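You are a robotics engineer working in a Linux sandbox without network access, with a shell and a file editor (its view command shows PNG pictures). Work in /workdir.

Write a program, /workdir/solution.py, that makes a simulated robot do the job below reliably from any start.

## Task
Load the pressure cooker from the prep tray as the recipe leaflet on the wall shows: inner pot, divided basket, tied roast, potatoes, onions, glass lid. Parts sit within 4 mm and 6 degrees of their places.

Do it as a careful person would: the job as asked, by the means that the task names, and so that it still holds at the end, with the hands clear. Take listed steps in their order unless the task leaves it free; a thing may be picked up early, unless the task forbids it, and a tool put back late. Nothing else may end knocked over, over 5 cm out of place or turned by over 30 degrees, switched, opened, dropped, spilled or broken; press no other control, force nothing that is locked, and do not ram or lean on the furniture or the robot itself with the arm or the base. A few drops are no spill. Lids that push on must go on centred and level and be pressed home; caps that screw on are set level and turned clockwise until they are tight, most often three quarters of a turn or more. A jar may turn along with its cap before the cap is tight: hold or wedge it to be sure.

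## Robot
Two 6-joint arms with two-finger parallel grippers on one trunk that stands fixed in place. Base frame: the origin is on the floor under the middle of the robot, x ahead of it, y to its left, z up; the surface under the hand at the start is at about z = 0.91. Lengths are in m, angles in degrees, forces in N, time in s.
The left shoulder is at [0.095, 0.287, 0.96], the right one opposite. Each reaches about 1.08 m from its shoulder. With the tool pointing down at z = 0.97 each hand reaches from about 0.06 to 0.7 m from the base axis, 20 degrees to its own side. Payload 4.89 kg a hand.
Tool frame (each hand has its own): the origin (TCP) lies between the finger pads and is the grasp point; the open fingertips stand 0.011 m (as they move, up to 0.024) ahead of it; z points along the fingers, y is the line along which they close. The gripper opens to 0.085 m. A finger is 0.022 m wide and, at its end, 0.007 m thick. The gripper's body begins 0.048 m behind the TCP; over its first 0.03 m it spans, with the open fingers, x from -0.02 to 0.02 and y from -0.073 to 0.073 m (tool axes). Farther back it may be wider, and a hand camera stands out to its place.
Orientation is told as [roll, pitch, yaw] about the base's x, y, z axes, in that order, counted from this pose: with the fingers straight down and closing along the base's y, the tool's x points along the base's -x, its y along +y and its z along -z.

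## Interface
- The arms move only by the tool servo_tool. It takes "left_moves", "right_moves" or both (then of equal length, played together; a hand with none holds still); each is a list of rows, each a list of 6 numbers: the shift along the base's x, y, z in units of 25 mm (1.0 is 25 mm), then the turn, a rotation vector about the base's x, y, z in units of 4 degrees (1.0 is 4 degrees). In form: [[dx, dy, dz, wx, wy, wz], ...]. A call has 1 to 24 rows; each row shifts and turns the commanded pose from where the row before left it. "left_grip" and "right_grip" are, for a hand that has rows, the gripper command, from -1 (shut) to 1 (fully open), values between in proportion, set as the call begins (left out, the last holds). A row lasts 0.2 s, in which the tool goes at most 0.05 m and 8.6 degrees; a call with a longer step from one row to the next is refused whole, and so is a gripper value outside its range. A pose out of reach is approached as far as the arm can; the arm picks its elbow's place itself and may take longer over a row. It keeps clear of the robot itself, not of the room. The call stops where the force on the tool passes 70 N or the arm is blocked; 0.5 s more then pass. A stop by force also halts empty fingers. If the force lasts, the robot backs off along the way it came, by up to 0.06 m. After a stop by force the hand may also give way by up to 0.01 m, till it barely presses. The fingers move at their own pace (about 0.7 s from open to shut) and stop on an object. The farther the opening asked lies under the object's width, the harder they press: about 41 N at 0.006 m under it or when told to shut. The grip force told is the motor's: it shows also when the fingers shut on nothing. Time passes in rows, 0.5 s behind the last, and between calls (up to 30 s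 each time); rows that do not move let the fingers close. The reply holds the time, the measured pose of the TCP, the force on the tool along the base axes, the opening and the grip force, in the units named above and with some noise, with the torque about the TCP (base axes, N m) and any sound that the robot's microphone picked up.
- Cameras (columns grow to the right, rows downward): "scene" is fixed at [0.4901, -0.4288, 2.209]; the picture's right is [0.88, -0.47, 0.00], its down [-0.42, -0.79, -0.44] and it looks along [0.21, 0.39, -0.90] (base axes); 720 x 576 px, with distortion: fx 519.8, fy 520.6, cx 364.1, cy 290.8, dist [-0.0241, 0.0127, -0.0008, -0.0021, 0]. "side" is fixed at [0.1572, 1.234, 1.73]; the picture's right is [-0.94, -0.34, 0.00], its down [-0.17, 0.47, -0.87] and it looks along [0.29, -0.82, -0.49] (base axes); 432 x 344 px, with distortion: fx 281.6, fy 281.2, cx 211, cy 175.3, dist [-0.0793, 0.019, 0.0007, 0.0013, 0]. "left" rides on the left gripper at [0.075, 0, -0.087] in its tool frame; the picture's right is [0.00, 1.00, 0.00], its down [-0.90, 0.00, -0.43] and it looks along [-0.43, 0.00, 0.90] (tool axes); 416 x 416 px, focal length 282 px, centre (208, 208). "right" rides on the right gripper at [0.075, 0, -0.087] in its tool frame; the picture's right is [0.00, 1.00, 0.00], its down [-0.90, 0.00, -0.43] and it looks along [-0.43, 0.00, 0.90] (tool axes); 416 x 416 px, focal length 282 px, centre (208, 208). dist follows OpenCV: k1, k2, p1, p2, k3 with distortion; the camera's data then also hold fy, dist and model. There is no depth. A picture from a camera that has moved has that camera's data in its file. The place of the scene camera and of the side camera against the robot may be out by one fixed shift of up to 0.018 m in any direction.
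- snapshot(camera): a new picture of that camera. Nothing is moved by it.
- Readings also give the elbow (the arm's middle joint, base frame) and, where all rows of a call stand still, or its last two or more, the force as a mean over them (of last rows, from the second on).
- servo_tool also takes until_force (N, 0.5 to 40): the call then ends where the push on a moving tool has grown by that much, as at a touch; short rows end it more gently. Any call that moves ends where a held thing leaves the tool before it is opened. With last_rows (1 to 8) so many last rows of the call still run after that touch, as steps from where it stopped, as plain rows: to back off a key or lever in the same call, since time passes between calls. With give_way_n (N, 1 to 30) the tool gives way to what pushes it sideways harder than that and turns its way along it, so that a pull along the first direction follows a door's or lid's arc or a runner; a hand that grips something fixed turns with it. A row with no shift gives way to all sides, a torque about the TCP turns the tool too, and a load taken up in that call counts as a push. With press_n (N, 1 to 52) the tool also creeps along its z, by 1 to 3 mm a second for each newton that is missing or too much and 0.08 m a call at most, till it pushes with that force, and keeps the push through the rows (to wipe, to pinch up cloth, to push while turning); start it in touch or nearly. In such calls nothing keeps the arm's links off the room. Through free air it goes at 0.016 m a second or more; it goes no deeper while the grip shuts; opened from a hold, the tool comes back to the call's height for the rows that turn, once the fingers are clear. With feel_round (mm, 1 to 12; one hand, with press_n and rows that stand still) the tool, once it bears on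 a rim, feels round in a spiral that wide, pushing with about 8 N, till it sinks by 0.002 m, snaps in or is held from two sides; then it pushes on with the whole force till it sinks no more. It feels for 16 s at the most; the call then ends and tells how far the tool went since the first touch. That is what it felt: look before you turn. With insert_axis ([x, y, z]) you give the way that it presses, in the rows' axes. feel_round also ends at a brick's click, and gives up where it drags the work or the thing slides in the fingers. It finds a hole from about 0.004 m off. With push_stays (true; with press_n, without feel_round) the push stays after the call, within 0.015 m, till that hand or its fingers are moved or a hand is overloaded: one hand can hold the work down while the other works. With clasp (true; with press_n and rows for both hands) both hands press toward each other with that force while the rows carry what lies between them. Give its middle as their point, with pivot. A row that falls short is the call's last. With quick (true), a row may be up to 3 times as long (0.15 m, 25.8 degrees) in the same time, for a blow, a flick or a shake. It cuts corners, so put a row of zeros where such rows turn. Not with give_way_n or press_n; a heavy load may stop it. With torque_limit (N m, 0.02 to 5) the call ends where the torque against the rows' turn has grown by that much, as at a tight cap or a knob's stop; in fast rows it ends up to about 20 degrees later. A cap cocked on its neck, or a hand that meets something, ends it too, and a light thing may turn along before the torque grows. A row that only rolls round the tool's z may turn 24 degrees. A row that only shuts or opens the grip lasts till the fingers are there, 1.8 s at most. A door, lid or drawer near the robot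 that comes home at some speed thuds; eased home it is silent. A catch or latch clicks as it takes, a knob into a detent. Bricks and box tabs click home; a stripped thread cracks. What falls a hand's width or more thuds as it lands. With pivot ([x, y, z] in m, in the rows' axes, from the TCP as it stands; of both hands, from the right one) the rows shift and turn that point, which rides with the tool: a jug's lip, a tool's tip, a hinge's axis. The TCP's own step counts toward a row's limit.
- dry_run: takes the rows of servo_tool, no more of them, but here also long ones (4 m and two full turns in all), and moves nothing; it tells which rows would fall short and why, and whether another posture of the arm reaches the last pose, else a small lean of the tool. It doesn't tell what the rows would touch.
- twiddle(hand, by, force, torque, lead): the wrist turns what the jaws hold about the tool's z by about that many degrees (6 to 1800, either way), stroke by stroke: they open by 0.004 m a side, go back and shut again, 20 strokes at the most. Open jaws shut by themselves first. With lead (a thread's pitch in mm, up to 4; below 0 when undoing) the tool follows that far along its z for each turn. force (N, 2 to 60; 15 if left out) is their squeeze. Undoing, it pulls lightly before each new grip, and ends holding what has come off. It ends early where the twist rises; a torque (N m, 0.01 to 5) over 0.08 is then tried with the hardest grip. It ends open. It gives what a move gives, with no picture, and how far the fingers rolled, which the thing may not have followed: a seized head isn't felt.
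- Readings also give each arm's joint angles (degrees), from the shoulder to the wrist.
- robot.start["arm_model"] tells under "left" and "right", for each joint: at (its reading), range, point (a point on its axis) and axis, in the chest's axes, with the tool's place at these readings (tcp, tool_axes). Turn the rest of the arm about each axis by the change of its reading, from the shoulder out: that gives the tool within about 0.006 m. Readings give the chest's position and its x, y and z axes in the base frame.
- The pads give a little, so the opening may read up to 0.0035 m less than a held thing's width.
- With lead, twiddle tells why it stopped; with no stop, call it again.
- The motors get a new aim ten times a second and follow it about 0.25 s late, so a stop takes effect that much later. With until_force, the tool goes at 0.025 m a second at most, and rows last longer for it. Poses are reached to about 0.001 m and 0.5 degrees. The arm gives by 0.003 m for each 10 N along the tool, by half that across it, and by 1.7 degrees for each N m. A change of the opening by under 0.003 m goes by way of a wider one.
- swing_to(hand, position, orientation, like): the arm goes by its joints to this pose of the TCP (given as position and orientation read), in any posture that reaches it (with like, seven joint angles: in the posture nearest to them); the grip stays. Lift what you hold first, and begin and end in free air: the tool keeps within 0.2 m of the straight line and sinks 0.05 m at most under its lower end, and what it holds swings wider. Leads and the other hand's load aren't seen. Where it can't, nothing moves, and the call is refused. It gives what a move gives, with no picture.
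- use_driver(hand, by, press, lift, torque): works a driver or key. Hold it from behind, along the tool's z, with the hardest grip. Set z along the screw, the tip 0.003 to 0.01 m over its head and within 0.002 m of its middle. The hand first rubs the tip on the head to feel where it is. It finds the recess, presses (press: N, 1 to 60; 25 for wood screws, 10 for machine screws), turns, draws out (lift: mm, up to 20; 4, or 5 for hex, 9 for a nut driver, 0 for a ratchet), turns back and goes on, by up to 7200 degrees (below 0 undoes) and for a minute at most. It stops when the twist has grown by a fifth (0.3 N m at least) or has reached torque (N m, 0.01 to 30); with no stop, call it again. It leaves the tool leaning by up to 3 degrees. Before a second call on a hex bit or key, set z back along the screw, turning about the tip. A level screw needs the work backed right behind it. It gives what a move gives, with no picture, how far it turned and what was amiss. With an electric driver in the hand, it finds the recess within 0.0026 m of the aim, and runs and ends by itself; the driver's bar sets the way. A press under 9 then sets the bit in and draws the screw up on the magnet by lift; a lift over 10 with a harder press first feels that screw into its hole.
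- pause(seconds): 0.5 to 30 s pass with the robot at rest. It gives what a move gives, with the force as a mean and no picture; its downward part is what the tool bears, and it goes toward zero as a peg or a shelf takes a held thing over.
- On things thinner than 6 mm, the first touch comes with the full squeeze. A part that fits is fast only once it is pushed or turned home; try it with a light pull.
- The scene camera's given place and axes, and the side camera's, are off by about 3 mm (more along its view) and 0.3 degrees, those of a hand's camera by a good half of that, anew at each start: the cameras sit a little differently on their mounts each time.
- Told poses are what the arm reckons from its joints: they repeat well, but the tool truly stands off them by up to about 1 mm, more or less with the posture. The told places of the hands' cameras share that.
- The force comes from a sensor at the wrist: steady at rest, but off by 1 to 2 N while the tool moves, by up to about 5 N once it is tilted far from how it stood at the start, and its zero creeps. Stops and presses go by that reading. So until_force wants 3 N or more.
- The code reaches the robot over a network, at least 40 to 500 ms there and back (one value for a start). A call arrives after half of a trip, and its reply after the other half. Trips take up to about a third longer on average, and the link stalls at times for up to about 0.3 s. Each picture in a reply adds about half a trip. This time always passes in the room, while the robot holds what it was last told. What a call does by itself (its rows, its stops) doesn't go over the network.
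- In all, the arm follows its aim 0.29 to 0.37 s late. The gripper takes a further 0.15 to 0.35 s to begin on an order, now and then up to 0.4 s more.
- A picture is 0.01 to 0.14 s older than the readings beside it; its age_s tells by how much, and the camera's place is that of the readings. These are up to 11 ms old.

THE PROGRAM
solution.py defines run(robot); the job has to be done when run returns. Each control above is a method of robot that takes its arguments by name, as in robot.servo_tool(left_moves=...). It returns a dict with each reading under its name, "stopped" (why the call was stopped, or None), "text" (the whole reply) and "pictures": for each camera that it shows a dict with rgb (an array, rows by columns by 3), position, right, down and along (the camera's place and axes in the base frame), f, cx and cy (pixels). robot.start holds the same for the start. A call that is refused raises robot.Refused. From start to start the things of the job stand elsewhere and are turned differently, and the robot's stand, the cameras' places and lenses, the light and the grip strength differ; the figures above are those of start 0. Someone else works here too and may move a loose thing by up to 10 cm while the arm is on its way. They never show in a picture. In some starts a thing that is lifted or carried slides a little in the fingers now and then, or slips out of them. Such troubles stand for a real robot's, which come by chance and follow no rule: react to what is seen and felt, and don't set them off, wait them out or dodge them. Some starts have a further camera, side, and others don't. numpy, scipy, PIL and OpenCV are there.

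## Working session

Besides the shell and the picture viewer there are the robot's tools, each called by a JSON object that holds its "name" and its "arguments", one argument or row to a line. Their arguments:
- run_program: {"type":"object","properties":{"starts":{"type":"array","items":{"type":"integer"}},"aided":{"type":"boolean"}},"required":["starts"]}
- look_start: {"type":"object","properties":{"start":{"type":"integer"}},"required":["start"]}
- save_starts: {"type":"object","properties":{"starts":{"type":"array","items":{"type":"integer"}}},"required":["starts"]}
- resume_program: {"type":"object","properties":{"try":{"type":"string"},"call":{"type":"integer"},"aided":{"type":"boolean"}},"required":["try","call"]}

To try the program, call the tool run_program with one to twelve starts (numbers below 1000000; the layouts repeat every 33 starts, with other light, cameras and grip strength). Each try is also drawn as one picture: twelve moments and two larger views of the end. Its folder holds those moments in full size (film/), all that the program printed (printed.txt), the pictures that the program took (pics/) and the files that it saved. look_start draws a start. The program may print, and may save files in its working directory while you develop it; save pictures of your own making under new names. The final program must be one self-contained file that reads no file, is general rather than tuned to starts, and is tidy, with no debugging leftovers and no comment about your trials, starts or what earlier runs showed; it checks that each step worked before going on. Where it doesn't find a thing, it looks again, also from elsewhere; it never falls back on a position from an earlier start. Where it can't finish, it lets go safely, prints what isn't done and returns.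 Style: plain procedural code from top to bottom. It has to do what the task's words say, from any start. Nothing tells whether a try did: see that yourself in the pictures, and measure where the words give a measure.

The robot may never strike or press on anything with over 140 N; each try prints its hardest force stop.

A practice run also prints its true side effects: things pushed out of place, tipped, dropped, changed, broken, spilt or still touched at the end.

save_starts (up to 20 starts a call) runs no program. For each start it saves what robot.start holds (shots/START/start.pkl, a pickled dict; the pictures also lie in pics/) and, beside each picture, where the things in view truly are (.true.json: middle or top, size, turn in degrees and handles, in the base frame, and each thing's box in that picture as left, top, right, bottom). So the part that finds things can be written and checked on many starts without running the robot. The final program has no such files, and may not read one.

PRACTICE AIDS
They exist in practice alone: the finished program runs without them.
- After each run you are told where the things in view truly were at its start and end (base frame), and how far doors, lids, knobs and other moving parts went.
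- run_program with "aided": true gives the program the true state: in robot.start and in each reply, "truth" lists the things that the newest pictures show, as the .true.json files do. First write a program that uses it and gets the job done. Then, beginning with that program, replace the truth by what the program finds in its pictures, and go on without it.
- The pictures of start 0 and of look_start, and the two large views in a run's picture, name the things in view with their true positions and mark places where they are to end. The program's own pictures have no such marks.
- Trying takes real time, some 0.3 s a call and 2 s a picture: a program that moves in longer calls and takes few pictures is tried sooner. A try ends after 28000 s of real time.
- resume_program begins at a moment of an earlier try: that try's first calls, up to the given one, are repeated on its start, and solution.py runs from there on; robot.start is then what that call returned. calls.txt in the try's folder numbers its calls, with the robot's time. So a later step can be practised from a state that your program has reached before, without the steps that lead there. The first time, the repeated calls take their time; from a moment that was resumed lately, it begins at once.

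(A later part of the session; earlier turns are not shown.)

{"name": "run_program", "arguments": {
  "starts": [727,729,731,733,736,739,742,745,748,751,754,757]
}}

```text
start 727: the program ran to its end; ended at 930 s after 433 calls; force stops 0; side effects: none; picture: runs/067_start727/film.png
truly, at the start (base frame, m): inner pot middle [0.428, 0.713, 0.992], turned -81.0 degrees; roasting basket middle [0.416, 0.45, 0.977], turned 93.0 degrees; basket divider middle [0.408, 0.224, 0.955], turned -89.0 degrees; basket divider middle [0.409, 0.179, 0.955], turned -89.0 degrees; tied roast middle [0.409, 0.106, 0.942], turned 3.0 degrees; red potato middle [0.365, 0.021, 0.935], turned -89.0 degrees; white onion middle [0.455, 0.022, 0.936], turned -89.0 degrees; red potato middle [0.459, -0.052, 0.935], turned -92.0 degrees; white onion middle [0.455, -0.279, 0.932], turned -137.0 degrees; glass lid middle [0.705, 0.656, 0.935], turned -90.0 degrees; minus key middle [0.56, 0.409, 1.068], slid to -0.0 (shut 0.0, open 0.002); plus key middle [0.557, 0.321, 1.068], slid to -0.0 (shut 0.0, open 0.002); rice key middle [0.56, 0.401, 1.022], slid to -0.0 (shut 0.0, open 0.002); meat key middle [0.558, 0.365, 1.022], slid to -0.0 (shut 0.0, open 0.002); steam key middle [0.557, 0.329, 1.022], slid to -0.0 (shut 0.0, open 0.002); sear key middle [0.56, 0.401, 0.993], slid to -0.0 (shut 0.0, open 0.002)
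truly, at the end (base frame, m): inner pot middle [0.715, 0.36, 1.078], turned -95.0 degrees; roasting basket middle [0.716, 0.361, 1.065], turned 87.0 degrees; basket divider middle [0.717, 0.397, 1.055], turned -93.0 degrees; basket divider middle [0.712, 0.325, 1.055], turned -93.0 degrees; tied roast middle [0.714, 0.36, 1.042], turned -3.0 degrees; red potato middle [0.737, 0.296, 1.035], turned -166.0 degrees; white onion middle [0.745, 0.423, 1.036], turned -8.0 degrees; red potato middle [0.687, 0.299, 1.035], turned -158.0 degrees; white onion middle [0.695, 0.427, 1.036], turned -24.0 degrees; glass lid middle [0.715, 0.36, 1.179], turned -95.0 degrees
truly, parts that move: minus key slides from 0 (shut) to 2 (open) mm: -0 at the start, -0 to -0 on the way, -0 at the end; plus key slides from 0 (shut) to 2 (open) mm: -0 at the start, -0 to -0 on the way, -0 at the end; rice key slides from 0 (shut) to 2 (open) mm: -0 at the start, -0 to -0 on the way, -0 at the end; meat key slides from 0 (shut) to 2 (open) mm: -0 at the start, -0 to -0 on the way, -0 at the end; steam key slides from 0 (shut) to 2 (open) mm: -0 at the start, -0 to -0 on the way, -0 at the end; sear key slides from 0 (shut) to 2 (open) mm: -0 at the start, -0 to -0 on the way, -0 at the end; box near outer flap turns from 0 (shut) to 150 (open) degrees: 6.4 at the start, 6.4 to 6.4 on the way, 6.4 at the end; box front inner flap turns from 0 (shut) to 150 (open) degrees: -0 at the start, -0 to -0 on the way, -0 at the end
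roast: the roast has rolled in the fingers and would not land square
The cooker is loaded.

start 729: the program ran to its end; ended at 1081 s after 479 calls; force stops 0; side effects: none; picture: runs/067_start729/film.png
truly, at the start (base frame, m): inner pot middle [0.48, 0.415, 0.992], turned -82.0 degrees; roasting basket middle [0.418, 0.085, 0.979], turned 24.0 degrees; basket divider middle [0.45, -0.064, 0.955], turned -90.0 degrees; basket divider middle [0.45, -0.109, 0.955], turned -90.0 degrees; tied roast middle [0.45, -0.182, 0.942], turned 2.0 degrees; red potato middle [0.405, -0.266, 0.935], turned -90.0 degrees; white onion middle [0.495, -0.265, 0.936], turned -90.0 degrees; red potato middle [0.524, -0.476, 0.931], turned -32.0 degrees; white onion middle [0.495, -0.333, 0.936], turned -20.0 degrees; glass lid middle [0.754, 0.356, 0.935], turned -90.0 degrees; minus key middle [0.61, 0.109, 1.068], slid to -0.0 (shut 0.0, open 0.002); plus key middle [0.607, 0.021, 1.068], slid to -0.0 (shut 0.0, open 0.002); rice key middle [0.61, 0.101, 1.022], slid to -0.0 (shut 0.0, open 0.002); meat key middle [0.608, 0.065, 1.022], slid to -0.0 (shut 0.0, open 0.002); steam key middle [0.607, 0.029, 1.022], slid to -0.0 (shut 0.0, open 0.002); sear key middle [0.61, 0.101, 0.993], slid to -0.0 (shut 0.0, open 0.002)
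truly, at the end (base frame, m): inner pot middle [0.765, 0.06, 1.078], turned -93.0 degrees; roasting basket middle [0.765, 0.058, 1.065], turned 87.0 degrees; basket divider middle [0.766, 0.094, 1.055], turned -93.0 degrees; basket divider middle [0.762, 0.023, 1.055], turned -93.0 degrees; tied roast middle [0.763, 0.059, 1.042], turned -4.0 degrees; red potato middle [0.785, -0.006, 1.035], turned -166.0 degrees; white onion middle [0.742, 0.123, 1.036], turned 20.0 degrees; red potato middle [0.734, -0.004, 1.035], turned -150.0 degrees; white onion middle [0.793, 0.122, 1.036], turned 112.0 degrees; glass lid middle [0.765, 0.06, 1.179], turned -93.0 degrees; box front inner flap middle [0.788, 0.688, 1.255], turned to -0.0 degrees (shut 0.0, open 150.0); box near outer flap middle [0.84, 0.555, 1.27], turned to 6.4 degrees (shut 0.0, open 150.0)
truly, parts that move: minus key slides from 0 (shut) to 2 (open) mm: -0 at the start, -0 to -0 on the way, -0 at the end; plus key slides from 0 (shut) to 2 (open) mm: -0 at the start, -0 to -0 on the way, -0 at the end; rice key slides from 0 (shut) to 2 (open) mm: -0 at the start, -0 to -0 on the way, -0 at the end; meat key slides from 0 (shut) to 2 (open) mm: -0 at the start, -0 to -0 on the way, -0 at the end; steam key slides from 0 (shut) to 2 (open) mm: -0 at the start, -0 to -0 on the way, -0 at the end; sear key slides from 0 (shut) to 2 (open) mm: -0 at the start, -0 to -0 on the way, -0 at the end; box front inner flap turns from 0 (shut) to 150 (open) degrees: -0 at the start, -0 to -0 on the way, -0 at the end; box near outer flap turns from 0 (shut) to 150 (open) degrees: 6.4 at the start, 6.4 to 6.4 on the way, 6.4 at the end
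The cooker is loaded.

start 731: the program ran to its end; ended at 907 s after 414 calls; force stops 0; side effects: none; picture: runs/067_start731/film.png
truly, at the start (base frame, m): inner pot middle [0.48, 0.715, 0.992], turned -82.0 degrees; roasting basket middle [0.465, 0.345, 0.979], turned -90.0 degrees; basket divider middle [0.465, 0.205, 0.955], turned -90.0 degrees; basket divider middle [0.465, 0.16, 0.955], turned -90.0 degrees; tied roast middle [0.465, 0.087, 0.942], turned 2.0 degrees; red potato middle [0.42, 0.003, 0.935], turned -90.0 degrees; white onion middle [0.51, 0.003, 0.936], turned -90.0 degrees; red potato middle [0.453, -0.185, 0.931], turned 40.0 degrees; white onion middle [0.458, -0.077, 0.936], turned -81.0 degrees; glass lid middle [0.755, 0.656, 0.935], turned -90.0 degrees; rice key middle [0.61, 0.401, 1.022], slid to -0.0 (shut 0.0, open 0.002); plus key middle [0.607, 0.321, 1.068], slid to -0.0 (shut 0.0, open 0.002); meat key middle [0.608, 0.365, 1.022], slid to -0.0 (shut 0.0, open 0.002); sear key middle [0.61, 0.401, 0.993], slid to -0.0 (shut 0.0, open 0.002); steam key middle [0.607, 0.329, 1.022], slid to -0.0 (shut 0.0, open 0.002); slow key middle [0.608, 0.365, 0.993], slid to -0.0 (shut 0.0, open 0.002)
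truly, at the end (base frame, m): inner pot middle [0.764, 0.36, 1.078], turned -92.0 degrees; roasting basket middle [0.765, 0.359, 1.065], turned -92.0 degrees; basket divider middle [0.766, 0.394, 1.055], turned -92.0 degrees; basket divider middle [0.763, 0.323, 1.055], turned -92.0 degrees; tied roast middle [0.765, 0.36, 1.042], turned -2.0 degrees; red potato middle [0.789, 0.295, 1.035], turned -166.0 degrees; white onion middle [0.792, 0.423, 1.036], turned -16.0 degrees; red potato middle [0.737, 0.296, 1.035], turned -72.0 degrees; white onion middle [0.741, 0.422, 1.036], turned 36.0 degrees; glass lid middle [0.764, 0.36, 1.179], turned -92.0 degrees
truly, parts that move: rice key slides from 0 (shut) to 2 (open) mm: -0 at the start, -0 to -0 on the way, -0 at the end; plus key slides from 0 (shut) to 2 (open) mm: -0 at the start, -0 to -0 on the way, -0 at the end; meat key slides from 0 (shut) to 2 (open) mm: -0 at the start, -0 to -0 on the way, -0 at the end; sear key slides from 0 (shut) to 2 (open) mm: -0 at the start, -0 to -0 on the way, -0 at the end; steam key slides from 0 (shut) to 2 (open) mm: -0 at the start, -0 to -0 on the way, -0 at the end; slow key slides from 0 (shut) to 2 (open) mm: -0 at the start, -0 to -0 on the way, -0 at the end; minus key slides from 0 (shut) to 2 (open) mm: -0 at the start, -0 to -0 on the way, -0 at the end; pot sensor slides from 0 (shut) to 4 (open) mm: -0 at the start, -0 to 4 on the way, 4 at the end
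The cooker is loaded.

start 733: the program ran to its end; ended at 985 s after 433 calls; force stops 0; side effects: none; picture: runs/067_start733/film.png
truly, at the start (base frame, m): inner pot middle [0.478, 0.498, 0.992], turned -80.0 degrees; roasting basket middle [0.464, 0.214, 0.979], turned 20.0 degrees; basket divider middle [0.465, 0.005, 0.955], turned -90.0 degrees; basket divider middle [0.465, -0.04, 0.955], turned -90.0 degrees; tied roast middle [0.465, -0.113, 0.942], turned 2.0 degrees; red potato middle [0.42, -0.197, 0.935], turned -90.0 degrees; white onion middle [0.51, -0.197, 0.936], turned -90.0 degrees; red potato middle [0.432, -0.369, 0.931], turned 73.0 degrees; white onion middle [0.53, -0.267, 0.936], turned -115.0 degrees; glass lid middle [0.754, 0.456, 0.935], turned -90.0 degrees; minus key middle [0.61, 0.209, 1.068], slid to -0.0 (shut 0.0, open 0.002); plus key middle [0.607, 0.122, 1.068], slid to -0.0 (shut 0.0, open 0.002); rice key middle [0.61, 0.201, 1.022], slid to -0.0 (shut 0.0, open 0.002); meat key middle [0.608, 0.166, 1.022], slid to -0.0 (shut 0.0, open 0.002); steam key middle [0.607, 0.13, 1.022], slid to -0.0 (shut 0.0, open 0.002); sear key middle [0.61, 0.201, 0.993], slid to -0.0 (shut 0.0, open 0.002)
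truly, at the end (base frame, m): inner pot middle [0.765, 0.161, 1.078], turned -94.0 degrees; roasting basket middle [0.765, 0.161, 1.065], turned 87.0 degrees; basket divider middle [0.763, 0.126, 1.055], turned -93.0 degrees; basket divider middle [0.767, 0.197, 1.055], turned -93.0 degrees; tied roast middle [0.764, 0.161, 1.042], turned -6.0 degrees; red potato middle [0.734, 0.099, 1.035], turned 154.0 degrees; white onion middle [0.791, 0.223, 1.036], turned 12.0 degrees; red potato middle [0.787, 0.095, 1.035], turned 10.0 degrees; white onion middle [0.742, 0.227, 1.036], turned -3.0 degrees; glass lid middle [0.765, 0.161, 1.179], turned -95.0 degrees
truly, parts that move: minus key slides from 0 (shut) to 2 (open) mm: -0 at the start, -0 to -0 on the way, -0 at the end; plus key slides from 0 (shut) to 2 (open) mm: -0 at the start, -0 to -0 on the way, -0 at the end; rice key slides from 0 (shut) to 2 (open) mm: -0 at the start, -0 to -0 on the way, -0 at the end; meat key slides from 0 (shut) to 2 (open) mm: -0 at the start, -0 to -0 on the way, -0 at the end; steam key slides from 0 (shut) to 2 (open) mm: -0 at the start, -0 to -0 on the way, -0 at the end; sear key slides from 0 (shut) to 2 (open) mm: -0 at the start, -0 to -0 on the way, -0 at the end; box front inner flap turns from 0 (shut) to 150 (open) degrees: -0 at the start, -0 to -0 on the way, -0 at the end; box near outer flap turns from 0 (shut) to 150 (open) degrees: 6.4 at the start, 6.4 to 6.4 on the way, 6.4 at the end
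The cooker is loaded.

start 736: the program ran to its end; ended at 752 s after 282 calls; force stops 0; side effects: none; picture: runs/067_start736/film.png
truly, at the start (base frame, m): inner pot middle [0.436, 0.61, 0.992], turned -85.0 degrees; roasting basket middle [0.379, 0.36, 0.977], turned 114.0 degrees; basket divider middle [0.4, 0.114, 0.955], turned -91.0 degrees; basket divider middle [0.399, 0.069, 0.955], turned -91.0 degrees; tied roast middle [0.374, 0.003, 0.942], turned 177.0 degrees; red potato middle [0.351, -0.086, 0.935], turned -91.0 degrees; white onion middle [0.441, -0.089, 0.936], turned -91.0 degrees; red potato middle [0.312, -0.171, 0.935], turned -108.0 degrees; white onion middle [0.446, -0.272, 0.932], turned 44.0 degrees; glass lid middle [0.704, 0.556, 0.935], turned -90.0 degrees; minus key middle [0.56, 0.309, 1.068], slid to -0.0 (shut 0.0, open 0.002); plus key middle [0.557, 0.222, 1.068], slid to -0.0 (shut 0.0, open 0.002); rice key middle [0.56, 0.301, 1.022], slid to -0.0 (shut 0.0, open 0.002); meat key middle [0.558, 0.266, 1.022], slid to -0.0 (shut 0.0, open 0.002); steam key middle [0.557, 0.23, 1.022], slid to -0.0 (shut 0.0, open 0.002); sear key middle [0.56, 0.301, 0.993], slid to -0.0 (shut 0.0, open 0.002)
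truly, at the end (base frame, m): inner pot middle [0.716, 0.26, 1.078], turned -92.0 degrees; roasting basket middle [0.715, 0.258, 1.065], turned 89.0 degrees; basket divider middle [0.715, 0.294, 1.055], turned -91.0 degrees; basket divider middle [0.714, 0.223, 1.055], turned -91.0 degrees; tied roast middle [0.713, 0.259, 1.042], turned 177.0 degrees; red potato middle [0.351, -0.086, 0.935], turned -91.0 degrees; white onion middle [0.441, -0.089, 0.936], turned -91.0 degrees; red potato middle [0.312, -0.171, 0.935], turned -108.0 degrees; white onion middle [0.446, -0.272, 0.932], turned 44.0 degrees; glass lid middle [0.704, 0.556, 0.935], turned -90.0 degrees; minus key middle [0.56, 0.309, 1.068], slid to -0.0 (shut 0.0, open 0.002); rice key middle [0.56, 0.301, 1.022], slid to -0.0 (shut 0.0, open 0.002); plus key middle [0.557, 0.222, 1.068], slid to -0.0 (shut 0.0, open 0.002); meat key middle [0.558, 0.266, 1.022], slid to -0.0 (shut 0.0, open 0.002); sear key middle [0.56, 0.301, 0.993], slid to -0.0 (shut 0.0, open 0.002)
truly, parts that move: minus key slides from 0 (shut) to 2 (open) mm: -0 at the start, -0 to -0 on the way, -0 at the end; plus key slides from 0 (shut) to 2 (open) mm: -0 at the start, -0 to -0 on the way, -0 at the end; rice key slides from 0 (shut) to 2 (open) mm: -0 at the start, -0 to -0 on the way, -0 at the end; meat key slides from 0 (shut) to 2 (open) mm: -0 at the start, -0 to -0 on the way, -0 at the end; steam key slides from 0 (shut) to 2 (open) mm: -0 at the start, -0 to -0 on the way, -0 at the end; sear key slides from 0 (shut) to 2 (open) mm: -0 at the start, -0 to -0 on the way, -0 at the end; box front inner flap turns from 0 (shut) to 150 (open) degrees: -0 at the start, -0 to -0 on the way, -0 at the end; box near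 outer flap turns from 0 (shut) to 150 (open) degrees: 6.4 at the start, 6.4 to 6.4 on the way, 6.4 at the end
roast: not seen in its place
roast: not seen in its place
Stopping: no roast is to be seen
Not done: roast, first potato, second potato, first onion, second onion, lid

start 739: the program ran to its end; ended at 957 s after 438 calls; force stops 0; side effects: none; picture: runs/067_start739/film.png
truly, at the start (base frame, m): inner pot middle [0.48, 0.745, 0.992], turned 173.0 degrees; roasting basket middle [0.475, 0.469, 0.977], turned 94.0 degrees; basket divider middle [0.465, 0.255, 0.955], turned -90.0 degrees; basket divider middle [0.465, 0.21, 0.955], turned -90.0 degrees; tied roast middle [0.465, 0.137, 0.942], turned 2.0 degrees; red potato middle [0.42, 0.053, 0.935], turned -90.0 degrees; white onion middle [0.51, 0.053, 0.936], turned -90.0 degrees; red potato middle [0.387, -0.117, 0.932], turned 107.0 degrees; white onion middle [0.515, -0.106, 0.932], turned 2.0 degrees; glass lid middle [0.755, 0.706, 0.935], turned -90.0 degrees; prep tray middle [0.465, 0.225, 0.921], turned -90.0 degrees; rice paddle middle [0.618, -0.013, 0.915], turned -87.0 degrees; plus key middle [0.607, 0.371, 1.068], slid to -0.0 (shut 0.0, open 0.002)
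truly, at the end (base frame, m): inner pot middle [0.765, 0.409, 1.078], turned 160.0 degrees; roasting basket middle [0.766, 0.41, 1.065], turned 87.0 degrees; basket divider middle [0.764, 0.374, 1.055], turned -93.0 degrees; basket divider middle [0.768, 0.445, 1.055], turned -93.0 degrees; tied roast middle [0.765, 0.411, 1.042], turned -3.0 degrees; red potato middle [0.789, 0.346, 1.035], turned -169.0 degrees; white onion middle [0.745, 0.474, 1.036], turned 20.0 degrees; red potato middle [0.737, 0.347, 1.036], turned 23.0 degrees; white onion middle [0.794, 0.472, 1.036], turned 77.0 degrees; glass lid middle [0.765, 0.409, 1.179], turned -91.0 degrees; rice key middle [0.609, 0.451, 1.022], slid to -0.0 (shut 0.0, open 0.002); meat key middle [0.608, 0.415, 1.022], slid to -0.0 (shut 0.0, open 0.002); steam key middle [0.607, 0.379, 1.022], slid to -0.0 (shut 0.0, open 0.002); sear key middle [0.609, 0.451, 0.993], slid to -0.0 (shut 0.0, open 0.002); cancel key middle [0.609, 0.441, 0.961], slid to -0.0 (shut 0.0, open 0.002)
truly, parts that move: plus key slides from 0 (shut) to 2 (open) mm: -0 at the start, -0 to -0 on the way, -0 at the end; minus key slides from 0 (shut) to 2 (open) mm: -0 at the start, -0 to -0 on the way, -0 at the end; rice key slides from 0 (shut) to 2 (open) mm: -0 at the start, -0 to -0 on the way, -0 at the end; meat key slides from 0 (shut) to 2 (open) mm: -0 at the start, -0 to -0 on the way, -0 at the end; steam key slides from 0 (shut) to 2 (open) mm: -0 at the start, -0 to -0 on the way, -0 at the end; sear key slides from 0 (shut) to 2 (open) mm: -0 at the start, -0 to -0 on the way, -0 at the end; pot sensor slides from 0 (shut) to 4 (open) mm: -0 at the start, -0 to 4 on the way, 4 at the end; box near outer flap turns from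 0 (shut) to 150 (open) degrees: 6.4 at the start, 6.4 to 6.4 on the way, 6.4 at the end
first onion: the onion is no longer where it was seen
The cooker is loaded.

start 742: the program ran to its end; ended at 1136 s after 494 calls; force stops 0; side effects: none; picture: runs/067_start742/film.png
truly, at the start (base frame, m): inner pot middle [0.477, 0.413, 0.992], turned -84.0 degrees; roasting basket middle [0.45, 0.143, 0.977], turned 81.0 degrees; basket divider middle [0.465, -0.095, 0.955], turned -90.0 degrees; basket divider middle [0.465, -0.14, 0.955], turned -90.0 degrees; tied roast middle [0.465, -0.213, 0.942], turned 2.0 degrees; red potato middle [0.42, -0.297, 0.935], turned -90.0 degrees; white onion middle [0.501, -0.511, 0.932], turned 81.0 degrees; red potato middle [0.397, -0.46, 0.931], turned -141.0 degrees; white onion middle [0.535, -0.313, 0.936], turned -92.0 degrees; glass lid middle [0.754, 0.356, 0.935], turned -90.0 degrees; plus key middle [0.607, 0.021, 1.068], slid to -0.0 (shut 0.0, open 0.002); minus key middle [0.61, 0.109, 1.068], slid to -0.0 (shut 0.0, open 0.002); meat key middle [0.608, 0.065, 1.022], slid to -0.0 (shut 0.0, open 0.002); steam key middle [0.607, 0.029, 1.022], slid to -0.0 (shut 0.0, open 0.002); rice key middle [0.61, 0.101, 1.022], slid to -0.0 (shut 0.0, open 0.002); slow key middle [0.608, 0.065, 0.993], slid to -0.0 (shut 0.0, open 0.002)
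truly, at the end (base frame, m): inner pot middle [0.765, 0.061, 1.078], turned -91.0 degrees; roasting basket middle [0.764, 0.06, 1.065], turned 89.0 degrees; basket divider middle [0.765, 0.095, 1.055], turned -91.0 degrees; basket divider middle [0.764, 0.025, 1.055], turned -91.0 degrees; tied roast middle [0.765, 0.06, 1.042], turned -1.0 degrees; red potato middle [0.787, -0.004, 1.035], turned -166.0 degrees; white onion middle [0.791, 0.123, 1.036], turned 148.0 degrees; red potato middle [0.736, -0.003, 1.035], turned 139.0 degrees; white onion middle [0.74, 0.125, 1.036], turned 13.0 degrees; glass lid middle [0.765, 0.061, 1.179], turned -91.0 degrees; box front inner flap middle [0.788, 0.688, 1.255], turned to -0.0 degrees (shut 0.0, open 150.0); box near outer flap middle [0.84, 0.555, 1.27], turned to 6.4 degrees (shut 0.0, open 150.0)
truly, parts that move: plus key slides from 0 (shut) to 2 (open) mm: -0 at the start, -0 to -0 on the way, -0 at the end; minus key slides from 0 (shut) to 2 (open) mm: -0 at the start, -0 to -0 on the way, -0 at the end; meat key slides from 0 (shut) to 2 (open) mm: -0 at the start, -0 to -0 on the way, -0 at the end; steam key slides from 0 (shut) to 2 (open) mm: -0 at the start, -0 to -0 on the way, -0 at the end; rice key slides from 0 (shut) to 2 (open) mm: -0 at the start, -0 to -0 on the way, -0 at the end; slow key slides from 0 (shut) to 2 (open) mm: -0 at the start, -0 to -0 on the way, -0 at the end; box front inner flap turns from 0 (shut) to 150 (open) degrees: -0 at the start, -0 to -0 on the way, -0 at the end; box near outer flap turns from 0 (shut) to 150 (open) degrees: 6.4 at the start, 6.4 to 6.4 on the way, 6.4 at the end
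The cooker is loaded.

start 745: the program ran to its end; ended at 1193 s after 519 calls; force stops 0; side effects: none; picture: runs/067_start745/film.png
truly, at the start (base frame, m): inner pot middle [0.488, 0.668, 0.992], turned -86.0 degrees; roasting basket middle [0.447, 0.365, 0.979], turned 21.0 degrees; basket divider middle [0.465, 0.155, 0.955], turned -90.0 degrees; basket divider middle [0.465, 0.11, 0.955], turned -90.0 degrees; tied roast middle [0.465, 0.037, 0.942], turned 2.0 degrees; red potato middle [0.42, -0.047, 0.935], turned -90.0 degrees; white onion middle [0.51, -0.047, 0.936], turned -90.0 degrees; red potato middle [0.49, -0.294, 0.931], turned 95.0 degrees; white onion middle [0.509, -0.21, 0.932], turned 163.0 degrees; glass lid middle [0.755, 0.606, 0.935], turned -90.0 degrees; plus key middle [0.607, 0.271, 1.068], slid to -0.0 (shut 0.0, open 0.002); minus key middle [0.61, 0.359, 1.068], slid to -0.0 (shut 0.0, open 0.002); prep tray middle [0.465, 0.125, 0.921], turned -90.0 degrees; steam key middle [0.607, 0.279, 1.022], slid to -0.0 (shut 0.0, open 0.002); meat key middle [0.608, 0.315, 1.022], slid to -0.0 (shut 0.0, open 0.002); rice key middle [0.61, 0.351, 1.022], slid to -0.0 (shut 0.0, open 0.002)
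truly, at the end (base frame, m): inner pot middle [0.765, 0.311, 1.078], turned -92.0 degrees; roasting basket middle [0.765, 0.31, 1.065], turned 88.0 degrees; basket divider middle [0.766, 0.345, 1.055], turned -92.0 degrees; basket divider middle [0.764, 0.275, 1.055], turned -92.0 degrees; tied roast middle [0.766, 0.31, 1.042], turned -2.0 degrees; red potato middle [0.788, 0.246, 1.035], turned -167.0 degrees; white onion middle [0.792, 0.373, 1.036], turned -13.0 degrees; red potato middle [0.737, 0.247, 1.035], turned 43.0 degrees; white onion middle [0.741, 0.375, 1.036], turned -84.0 degrees; glass lid middle [0.765, 0.311, 1.179], turned -92.0 degrees; minus key middle [0.609, 0.359, 1.068], slid to -0.0 (shut 0.0, open 0.002); rice key middle [0.609, 0.351, 1.022], slid to -0.0 (shut 0.0, open 0.002); plus key middle [0.606, 0.271, 1.068], slid to -0.0 (shut 0.0, open 0.002); meat key middle [0.608, 0.315, 1.022], slid to -0.0 (shut 0.0, open 0.002); sear key middle [0.609, 0.351, 0.993], slid to -0.0 (shut 0.0, open 0.002); steam key middle [0.607, 0.279, 1.022], slid to -0.0 (shut 0.0, open 0.002)
truly, parts that move: plus key slides from 0 (shut) to 2 (open) mm: -0 at the start, -0 to -0 on the way, -0 at the end; minus key slides from 0 (shut) to 2 (open) mm: -0 at the start, -0 to -0 on the way, -0 at the end; steam key slides from 0 (shut) to 2 (open) mm: -0 at the start, -0 to -0 on the way, -0 at the end; meat key slides from 0 (shut) to 2 (open) mm: -0 at the start, -0 to -0 on the way, -0 at the end; rice key slides from 0 (shut) to 2 (open) mm: -0 at the start, -0 to -0 on the way, -0 at the end; warm key slides from 0 (shut) to 2 (open) mm: -0 at the start, -0 to -0 on the way, -0 at the end; box near outer flap turns from 0 (shut) to 150 (open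) degrees: 6.4 at the start, 6.4 to 6.4 on the way, 6.4 at the end; box front inner flap turns from 0 (shut) to 150 (open) degrees: -0 at the start, -0 to -0 on the way, -0 at the end
inner pot: the inner pot is no longer where it was seen
The cooker is loaded.

start 748: the program ran to its end; ended at 934 s after 415 calls; force stops 0; side effects: none; picture: runs/067_start748/film.png
truly, at the start (base frame, m): inner pot middle [0.48, 0.715, 0.992], turned -82.0 degrees; roasting basket middle [0.425, 0.442, 0.977], turned 162.0 degrees; basket divider middle [0.45, 0.215, 0.955], turned -91.0 degrees; basket divider middle [0.449, 0.17, 0.955], turned -91.0 degrees; tied roast middle [0.447, 0.097, 0.942], turned 1.0 degrees; red potato middle [0.4, 0.014, 0.935], turned -91.0 degrees; white onion middle [0.49, 0.012, 0.936], turned -91.0 degrees; red potato middle [0.487, -0.226, 0.931], turned 83.0 degrees; white onion middle [0.503, -0.127, 0.932], turned 101.0 degrees; glass lid middle [0.755, 0.656, 0.935], turned -90.0 degrees; rice key middle [0.61, 0.401, 1.022], slid to -0.0 (shut 0.0, open 0.002); plus key middle [0.607, 0.321, 1.068], slid to -0.0 (shut 0.0, open 0.002); meat key middle [0.608, 0.365, 1.022], slid to -0.0 (shut 0.0, open 0.002); sear key middle [0.61, 0.401, 0.993], slid to -0.0 (shut 0.0, open 0.002); slow key middle [0.608, 0.365, 0.993], slid to -0.0 (shut 0.0, open 0.002); steam key middle [0.607, 0.329, 1.022], slid to -0.0 (shut 0.0, open 0.002)
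truly, at the end (base frame, m): inner pot middle [0.764, 0.36, 1.078], turned -92.0 degrees; roasting basket middle [0.765, 0.36, 1.065], turned 87.0 degrees; basket divider middle [0.766, 0.395, 1.055], turned -93.0 degrees; basket divider middle [0.762, 0.325, 1.055], turned -93.0 degrees; tied roast middle [0.764, 0.361, 1.042], turned -4.0 degrees; red potato middle [0.787, 0.296, 1.035], turned -171.0 degrees; white onion middle [0.792, 0.421, 1.036], turned -5.0 degrees; red potato middle [0.738, 0.297, 1.035], turned -36.0 degrees; white onion middle [0.743, 0.425, 1.036], turned -145.0 degrees; glass lid middle [0.764, 0.36, 1.179], turned -93.0 degrees; rice key middle [0.61, 0.401, 1.022], slid to -0.0 (shut 0.0, open 0.002); meat key middle [0.608, 0.365, 1.022], slid to -0.0 (shut 0.0, open 0.002); steam key middle [0.607, 0.329, 1.022], slid to -0.0 (shut 0.0, open 0.002); sear key middle [0.61, 0.401, 0.993], slid to -0.0 (shut 0.0, open 0.002); slow key middle [0.608, 0.365, 0.993], slid to -0.0 (shut 0.0, open 0.002); warm key middle [0.607, 0.329, 0.993], slid to -0.0 (shut 0.0, open 0.002)
truly, parts that move: rice key slides from 0 (shut) to 2 (open) mm: -0 at the start, -0 to -0 on the way, -0 at the end; plus key slides from 0 (shut) to 2 (open) mm: -0 at the start, -0 to -0 on the way, -0 at the end; meat key slides from 0 (shut) to 2 (open) mm: -0 at the start, -0 to -0 on the way, -0 at the end; sear key slides from 0 (shut) to 2 (open) mm: -0 at the start, -0 to -0 on the way, -0 at the end; slow key slides from 0 (shut) to 2 (open) mm: -0 at the start, -0 to -0 on the way, -0 at the end; steam key slides from 0 (shut) to 2 (open) mm: -0 at the start, -0 to -0 on the way, -0 at the end; minus key slides from 0 (shut) to 2 (open) mm: -0 at the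 start, -0 to -0 on the way, -0 at the end; pot sensor slides from 0 (shut) to 4 (open) mm: -0 at the start, -0 to -0 on the way, -0 at the end
first onion: the onion is no longer where it was seen
The cooker is loaded.

start 751: the program ran to its end; ended at 1019 s after 442 calls; force stops 0; side effects: none; picture: runs/067_start751/film.png
truly, at the start (base frame, m): inner pot middle [0.529, 0.461, 0.992], turned -82.0 degrees; roasting basket middle [0.485, 0.177, 0.977], turned -94.0 degrees; basket divider middle [0.513, -0.037, 0.955], turned -90.0 degrees; basket divider middle [0.513, -0.082, 0.955], turned -90.0 degrees; tied roast middle [0.528, -0.138, 0.942], turned -175.0 degrees; red potato middle [0.468, -0.239, 0.935], turned -90.0 degrees; white onion middle [0.548, -0.41, 0.932], turned 25.0 degrees; red potato middle [0.539, -0.495, 0.931], turned 90.0 degrees; white onion middle [0.577, -0.307, 0.936], turned 175.0 degrees; glass lid middle [0.804, 0.406, 0.935], turned -90.0 degrees; minus key middle [0.66, 0.159, 1.068], slid to -0.0 (shut 0.0, open 0.002); plus key middle [0.657, 0.071, 1.068], slid to -0.0 (shut 0.0, open 0.002); rice key middle [0.66, 0.151, 1.022], slid to -0.0 (shut 0.0, open 0.002); meat key middle [0.658, 0.115, 1.022], slid to -0.0 (shut 0.0, open 0.002); steam key middle [0.657, 0.079, 1.022], slid to -0.0 (shut 0.0, open 0.002); sear key middle [0.66, 0.151, 0.993], slid to -0.0 (shut 0.0, open 0.002)
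truly, at the end (base frame, m): inner pot middle [0.814, 0.11, 1.078], turned -93.0 degrees; roasting basket middle [0.815, 0.11, 1.065], turned -92.0 degrees; basket divider middle [0.816, 0.144, 1.055], turned -92.0 degrees; basket divider middle [0.814, 0.075, 1.055], turned -93.0 degrees; tied roast middle [0.815, 0.11, 1.042], turned 177.0 degrees; red potato middle [0.838, 0.045, 1.035], turned -167.0 degrees; white onion middle [0.792, 0.173, 1.036], turned 133.0 degrees; red potato middle [0.788, 0.048, 1.035], turned -55.0 degrees; white onion middle [0.843, 0.172, 1.036], turned -114.0 degrees; glass lid middle [0.814, 0.11, 1.179], turned -93.0 degrees
truly, parts that move: minus key slides from 0 (shut) to 2 (open) mm: -0 at the start, -0 to -0 on the way, -0 at the end; plus key slides from 0 (shut) to 2 (open) mm: -0 at the start, -0 to -0 on the way, -0 at the end; rice key slides from 0 (shut) to 2 (open) mm: -0 at the start, -0 to -0 on the way, -0 at the end; meat key slides from 0 (shut) to 2 (open) mm: -0 at the start, -0 to -0 on the way, -0 at the end; steam key slides from 0 (shut) to 2 (open) mm: -0 at the start, -0 to -0 on the way, -0 at the end; sear key slides from 0 (shut) to 2 (open) mm: -0 at the start, -0 to -0 on the way, -0 at the end; box front inner flap turns from 0 (shut) to 150 (open) degrees: -0 at the start, -0 to -0 on the way, -0 at the end; box near outer flap turns from 0 (shut) to 150 (open) degrees: 6.4 at the start, 6.4 to 6.4 on the way, 6.4 at the end
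The cooker is loaded.

start 754: the program ran to its end; ended at 1283 s after 586 calls; force stops 0; side effects: none; picture: runs/067_start754/film.png
truly, at the start (base frame, m): inner pot middle [0.429, 0.746, 0.992], turned 2.0 degrees; roasting basket middle [0.409, 0.41, 0.979], turned -91.0 degrees; basket divider middle [0.406, 0.27, 0.955], turned -91.0 degrees; basket divider middle [0.405, 0.225, 0.955], turned -91.0 degrees; tied roast middle [0.403, 0.152, 0.942], turned 1.0 degrees; red potato middle [0.356, 0.069, 0.935], turned -91.0 degrees; white onion middle [0.445, 0.067, 0.936], turned -91.0 degrees; red potato middle [0.349, -0.021, 0.936], turned -131.0 degrees; white onion middle [0.495, -0.168, 0.932], turned -87.0 degrees; glass lid middle [0.704, 0.706, 0.935], turned -90.0 degrees; minus key middle [0.56, 0.459, 1.068], slid to -0.0 (shut 0.0, open 0.002); plus key middle [0.557, 0.372, 1.068], slid to -0.0 (shut 0.0, open 0.002); beef roast middle [0.679, -0.244, 0.94]; side plate middle [0.68, -0.25, 0.92], turned -90.0 degrees; rice key middle [0.56, 0.451, 1.022], slid to -0.0 (shut 0.0, open 0.002); meat key middle [0.558, 0.416, 1.022], slid to -0.0 (shut 0.0, open 0.002)
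truly, at the end (base frame, m): inner pot middle [0.715, 0.41, 1.078], turned -3.0 degrees; roasting basket middle [0.716, 0.409, 1.065], turned -93.0 degrees; basket divider middle [0.716, 0.444, 1.055], turned -93.0 degrees; basket divider middle [0.713, 0.375, 1.055], turned -92.0 degrees; tied roast middle [0.716, 0.409, 1.042], turned -4.0 degrees; red potato middle [0.687, 0.347, 1.035], turned 167.0 degrees; white onion middle [0.742, 0.472, 1.036], turned -14.0 degrees; red potato middle [0.737, 0.344, 1.035], turned 152.0 degrees; white onion middle [0.691, 0.474, 1.036], turned 31.0 degrees; glass lid middle [0.715, 0.41, 1.179], turned -93.0 degrees; rice key middle [0.56, 0.451, 1.022], slid to -0.0 (shut 0.0, open 0.002); meat key middle [0.558, 0.416, 1.022], slid to -0.0 (shut 0.0, open 0.002); steam key middle [0.557, 0.38, 1.022], slid to -0.0 (shut 0.0, open 0.002); sear key middle [0.56, 0.451, 0.993], slid to -0.0 (shut 0.0, open 0.002); slow key middle [0.558, 0.416, 0.993], slid to -0.0 (shut 0.0, open 0.002); warm key middle [0.557, 0.38, 0.993], slid to -0.0 (shut 0.0, open 0.002)
truly, parts that move: minus key slides from 0 (shut) to 2 (open) mm: -0 at the start, -0 to -0 on the way, -0 at the end; plus key slides from 0 (shut) to 2 (open) mm: -0 at the start, -0 to -0 on the way, -0 at the end; rice key slides from 0 (shut) to 2 (open) mm: -0 at the start, -0 to -0 on the way, -0 at the end; meat key slides from 0 (shut) to 2 (open) mm: -0 at the start, -0 to -0 on the way, -0 at the end; steam key slides from 0 (shut) to 2 (open) mm: -0 at the start, -0 to -0 on the way, -0 at the end; sear key slides from 0 (shut) to 2 (open) mm: -0 at the start, -0 to -0 on the way, -0 at the end; box near outer flap turns from 0 (shut) to 150 (open) degrees: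 6.4 at the start, 6.4 to 6.4 on the way, 6.4 at the end; slow key slides from 0 (shut) to 2 (open) mm: -0 at the start, -0 to -0 on the way, -0 at the end
roast: stopped in row 6 (left hand): the held thing left the tool; the commanded pose is now the measured one
roast: not seen in its place
roast: the roast has rolled in the fingers and would not land square
first potato: the potato is no longer where it was seen
The cooker is loaded.

start 757: the program ran to its end; ended at 1143 s after 472 calls; force stops 0; side effects: none; picture: runs/067_start757/film.png
truly, at the start (base frame, m): inner pot middle [0.48, 0.665, 0.992], turned -82.0 degrees; roasting basket middle [0.459, 0.357, 0.979], turned -167.0 degrees; basket divider middle [0.465, 0.155, 0.955], turned -90.0 degrees; basket divider middle [0.465, 0.11, 0.955], turned -90.0 degrees; tied roast middle [0.465, 0.037, 0.942], turned 2.0 degrees; red potato middle [0.42, -0.047, 0.935], turned -90.0 degrees; white onion middle [0.51, -0.047, 0.936], turned -90.0 degrees; red potato middle [0.548, -0.265, 0.931], turned 3.0 degrees; white onion middle [0.469, -0.192, 0.932], turned 76.0 degrees; glass lid middle [0.755, 0.606, 0.935], turned -90.0 degrees; prep tray middle [0.465, 0.125, 0.921], turned -90.0 degrees; minus key middle [0.61, 0.359, 1.068], slid to -0.0 (shut 0.0, open 0.002); plus key middle [0.607, 0.271, 1.068], slid to -0.0 (shut 0.0, open 0.002); meat key middle [0.608, 0.315, 1.022], slid to -0.0 (shut 0.0, open 0.002); rice key middle [0.61, 0.351, 1.022], slid to -0.0 (shut 0.0, open 0.002); steam key middle [0.607, 0.279, 1.022], slid to -0.0 (shut 0.0, open 0.002)
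truly, at the end (base frame, m): inner pot middle [0.765, 0.31, 1.078], turned -92.0 degrees; roasting basket middle [0.765, 0.311, 1.065], turned -92.0 degrees; basket divider middle [0.766, 0.347, 1.055], turned -92.0 degrees; basket divider middle [0.763, 0.276, 1.055], turned -92.0 degrees; tied roast middle [0.764, 0.311, 1.042], turned -3.0 degrees; red potato middle [0.787, 0.245, 1.035], turned -169.0 degrees; white onion middle [0.791, 0.373, 1.036], turned -15.0 degrees; red potato middle [0.736, 0.249, 1.035], turned -101.0 degrees; white onion middle [0.741, 0.377, 1.036], turned -174.0 degrees; glass lid middle [0.765, 0.31, 1.179], turned -93.0 degrees; rice key middle [0.61, 0.351, 1.022], slid to -0.0 (shut 0.0, open 0.002); meat key middle [0.608, 0.315, 1.022], slid to -0.0 (shut 0.0, open 0.002); sear key middle [0.61, 0.351, 0.993], slid to -0.0 (shut 0.0, open 0.002); steam key middle [0.607, 0.279, 1.022], slid to -0.0 (shut 0.0, open 0.002)
truly, parts that move: minus key slides from 0 (shut) to 2 (open) mm: -0 at the start, -0 to -0 on the way, -0 at the end; plus key slides from 0 (shut) to 2 (open) mm: -0 at the start, -0 to -0 on the way, -0 at the end; meat key slides from 0 (shut) to 2 (open) mm: -0 at the start, -0 to -0 on the way, -0 at the end; rice key slides from 0 (shut) to 2 (open) mm: -0 at the start, -0 to -0 on the way, -0 at the end; steam key slides from 0 (shut) to 2 (open) mm: -0 at the start, -0 to -0 on the way, -0 at the end; slow key slides from 0 (shut) to 2 (open) mm: -0 at the start, -0 to -0 on the way, -0 at the end; box near outer flap turns from 0 (shut) to 150 (open) degrees: 6.4 at the start, 6.4 to 6.4 on the way, 6.4 at the end; box front inner flap turns from 0 (shut) to 150 (open) degrees: -0 at the start,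 -0 to -0 on the way, -0 at the end
roast: the roast has rolled in the fingers and would not land square
roast: the roast has rolled in the fingers and would not land square
The cooker is loaded.
```

```bash
cd /workdir && ls runs/067_start736/pics | tail -40 && tail -70 runs/067_start736/calls.txt | cut -c1-200; cat dev/mont.py; grep -n "^def " dev/sol.py
```

```text
262_right.json
262_right.png
264_right.json
264_right.png
269_left.json
269_left.png
271_left.json
271_left.png
273_left.json
273_left.png
277_right.json
277_right.png
279_right.json
279_right.png
285_left.json
285_left.png
291_left.json
291_left.png
295_left.json
295_left.png
297_left.json
297_left.png
299_left.json
299_left.png
303_right.json
303_right.png
306_right.json
306_right.png
311_left.json
311_left.png
317_left.json
317_left.png
319_left.json
319_left.png
321_left.json
321_left.png
325_right.json
325_right.png
327_right.json
327_right.png
213 532.9 s snapshot
214 536.8 s servo_tool
215 537.2 s snapshot
216 541.0 s servo_tool
217 541.4 s snapshot
218 545.1 s servo_tool
219 551.2 s servo_tool
220 554.4 s servo_tool
221 554.8 s snapshot
222 558.7 s servo_tool
223 559.1 s snapshot
224 564.9 s servo_tool
225 575.4 s servo_tool
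226 577.9 s servo_tool
227 578.3 s snapshot
228 582.1 s servo_tool
229 582.5 s snapshot
230 586.4 s servo_tool
231 586.8 s snapshot
232 591.8 s servo_tool
233 597.9 s servo_tool
234 600.1 s servo_tool
235 600.5 s snapshot
236 604.4 s servo_tool
237 604.8 s snapshot
238 610.0 s servo_tool
239 623.8 s servo_tool
240 625.8 s servo_tool
241 628.5 s servo_tool
242 628.9 s snapshot
243 632.6 s servo_tool
244 638.4 s servo_tool
245 639.6 s servo_tool
246 642.9 s servo_tool
247 643.3 s snapshot
248 645.9 s servo_tool
249 647.5 s servo_tool
250 653.4 s servo_tool
251 653.8 s snapshot
252 657.6 s servo_tool
253 658.0 s snapshot
254 661.9 s servo_tool
255 662.3 s snapshot
256 666.5 s servo_tool
257 672.6 s servo_tool
258 675.2 s servo_tool
259 675.6 s snapshot
260 679.5 s servo_tool
261 679.9 s snapshot
262 685.5 s servo_tool
263 700.9 s servo_tool
264 702.2 s servo_tool
265 704.8 s servo_tool
266 705.2 s snapshot
267 707.6 s servo_tool
268 710.3 s servo_tool
269 716.1 s servo_tool
270 719.6 s servo_tool
271 720.0 s snapshot
272 723.8 s servo_tool
273 724.2 s snapshot
274 728.1 s servo_tool
275 728.5 s snapshot
276 732.2 s servo_tool
277 738.2 s servo_tool
278 741.4 s servo_tool
279 741.9 s snapshot
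280 745.7 s servo_tool
281 746.1 s snapshot
282 752.0 s servo_tool
import sys,glob,json,numpy as np,cv2
d=sys.argv[1]; ids=sys.argv[2:]
ims=[]
for i in ids:
    f=glob.glob('/workdir/runs/%s/pics/%03d_*.png'%(d,int(i)))[0]
    im=cv2.imread(f); cv2.putText(im,i,(5,20),0,0.7,(0,255,255),2); ims.append(im)
n=3 if len(ims)<=9 else 4
while len(ims)%n: ims.append(np.zeros_like(ims[0]))
cv2.imwrite('/workdir/view/a.png',np.vstack([np.hstack(ims[i:i+n]) for i in range(0,len(ims),n)]))
39:def rpy(roll, pitch, yaw):
43:def heading(yaw):
47:def at(place, height):
51:def spot(place, yaw, along, across, height):
55:def unit(vector):
59:def gap(one, other):
64:def axis_yaw(yaw):
69:def tip_length(width):
76:def project(view, points):
81:def sample(image, pixels):
89:def gripper_mask(view, width):
103:def make_view(picture, tcp, turn, width, mount, counter):
118:def edge_field(view, cue, blur):
133:def mount_error(views):
154:def counter_tones(views):
163:def outline(cue, length, width=None, corner=None, top=0.0, bottom=None, swell=0.0, across=None, count=72):
184:def basket_grips(cue):
188:def divider_tab(cue, place=TCP):
194:def facing(part, *yaws):
201:def trace(part, view, places, turns):
215:def match(model, views, places, turns, blur=0.8):
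233:def refine(model, views, place, turn, twists, pivot=None, span=1):
256:def line(yaw):
320:def has_skin(thing, view, places):
328:def search(thing, views, middle, half_sizes):
351:def distinct(fits):
359:def pose(job, hand):
363:def height_of(job):
368:def stretch(hand, tcp, turn):
377:def within_reach(hand, point, turn, offset):
387:def least_pitch(point, yaw, offset=TCP):
394:def rows_between(poses):
399:def servo(job, hand, rows, **options):
410:def move(job, hand, point, turn=None, offset=TCP, step=0.04, guard=None):
436:def shift(job, hand, by, step=0.015):
440:def travel(job, hand, point, turn, offset=TCP, height=CLEAR, step=0.04):
451:def lower(job, hand, point, turn=None, offset=TCP, step=0.004, guard=6):
463:def set_grip(job, hand, width):
468:def park(job, hand):
474:def photo(job, hand):
479:def survey(job):
506:def sightings(thing, views, origin):
513:def look_at(job, hand, point, distance, elevation, azimuth):
519:def look_closely(job, hand, thing, guess, aside):
535:def take_turn(job, thing, place):
545:def find(job, thing):
562:def look_at_cooker(job):
567:def peek(job, across=0.0):
581:def grasp(job, thing, fit, point, turn, depth):
607:def squeeze(job, thing):
615:def holding(job):
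619:def dangling(job):
625:def check_hold(job):
635:def lift(job, height):
644:def release(job, width, height=CLEAR):
652:def tip_upright(job):
666:def dismiss_helper(job):
676:def let_go(job):
699:def reachable(job, poses):
707:def find_cooker(job):
715:def cooker_found(job):
719:def note_miss(job, name, miss, turned=0.0):
726:def pot_grip(fit, azimuth):
732:def put_pot(job):
765:def pot_placed(job, slack=0.0015):
782:def slide(job, tcp, turn, widths, place, goal, spin=0.0):
798:def put_basket(job):
819:def see_basket(job, view):
826:def basket_placed(job, slack=0.0017):
844:def in_basket(job, along, across, height):
848:def enter_guides(job, side):
863:def fit_fallen(views, view, tab):
876:def seek_fallen(job):
889:def hand_over(job, place, lying):
906:def hold_upright(job, fallen):
927:def put_divider(job, side):
947:def see_divider(job, side):
961:def divider_placed(job, side):
977:def see_held_roast(job):
988:def marbling(fit, along=0.0, roll=0.0):
996:def roast_roll(before, after):
1002:def put_roast(job):
1026:def roast_placed(job):
1047:def free_yaw(fit):
1062:def fetch(job, thing, fit):
1075:def vegetable_place(job, side, end):
1080:def vegetable_turn(job, side, end, alone):
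1086:def put_vegetable(job, thing, side, end):
1107:def see_vegetables(job, side):
1117:def vegetable_placed(job, thing, side, end, slack=0.002):
1135:def take_lid(job, fit):
1139:def vent_spin(job, fit):
1146:def press_down(job, rows):
1153:def seat_lid(job, turn):
1173:def put_lid(job):
1192:def centring(job, lid):
1200:def lid_placed(job):
1242:def work_at(job, name, thing, put, placed, details):
1268:def run(robot):
```

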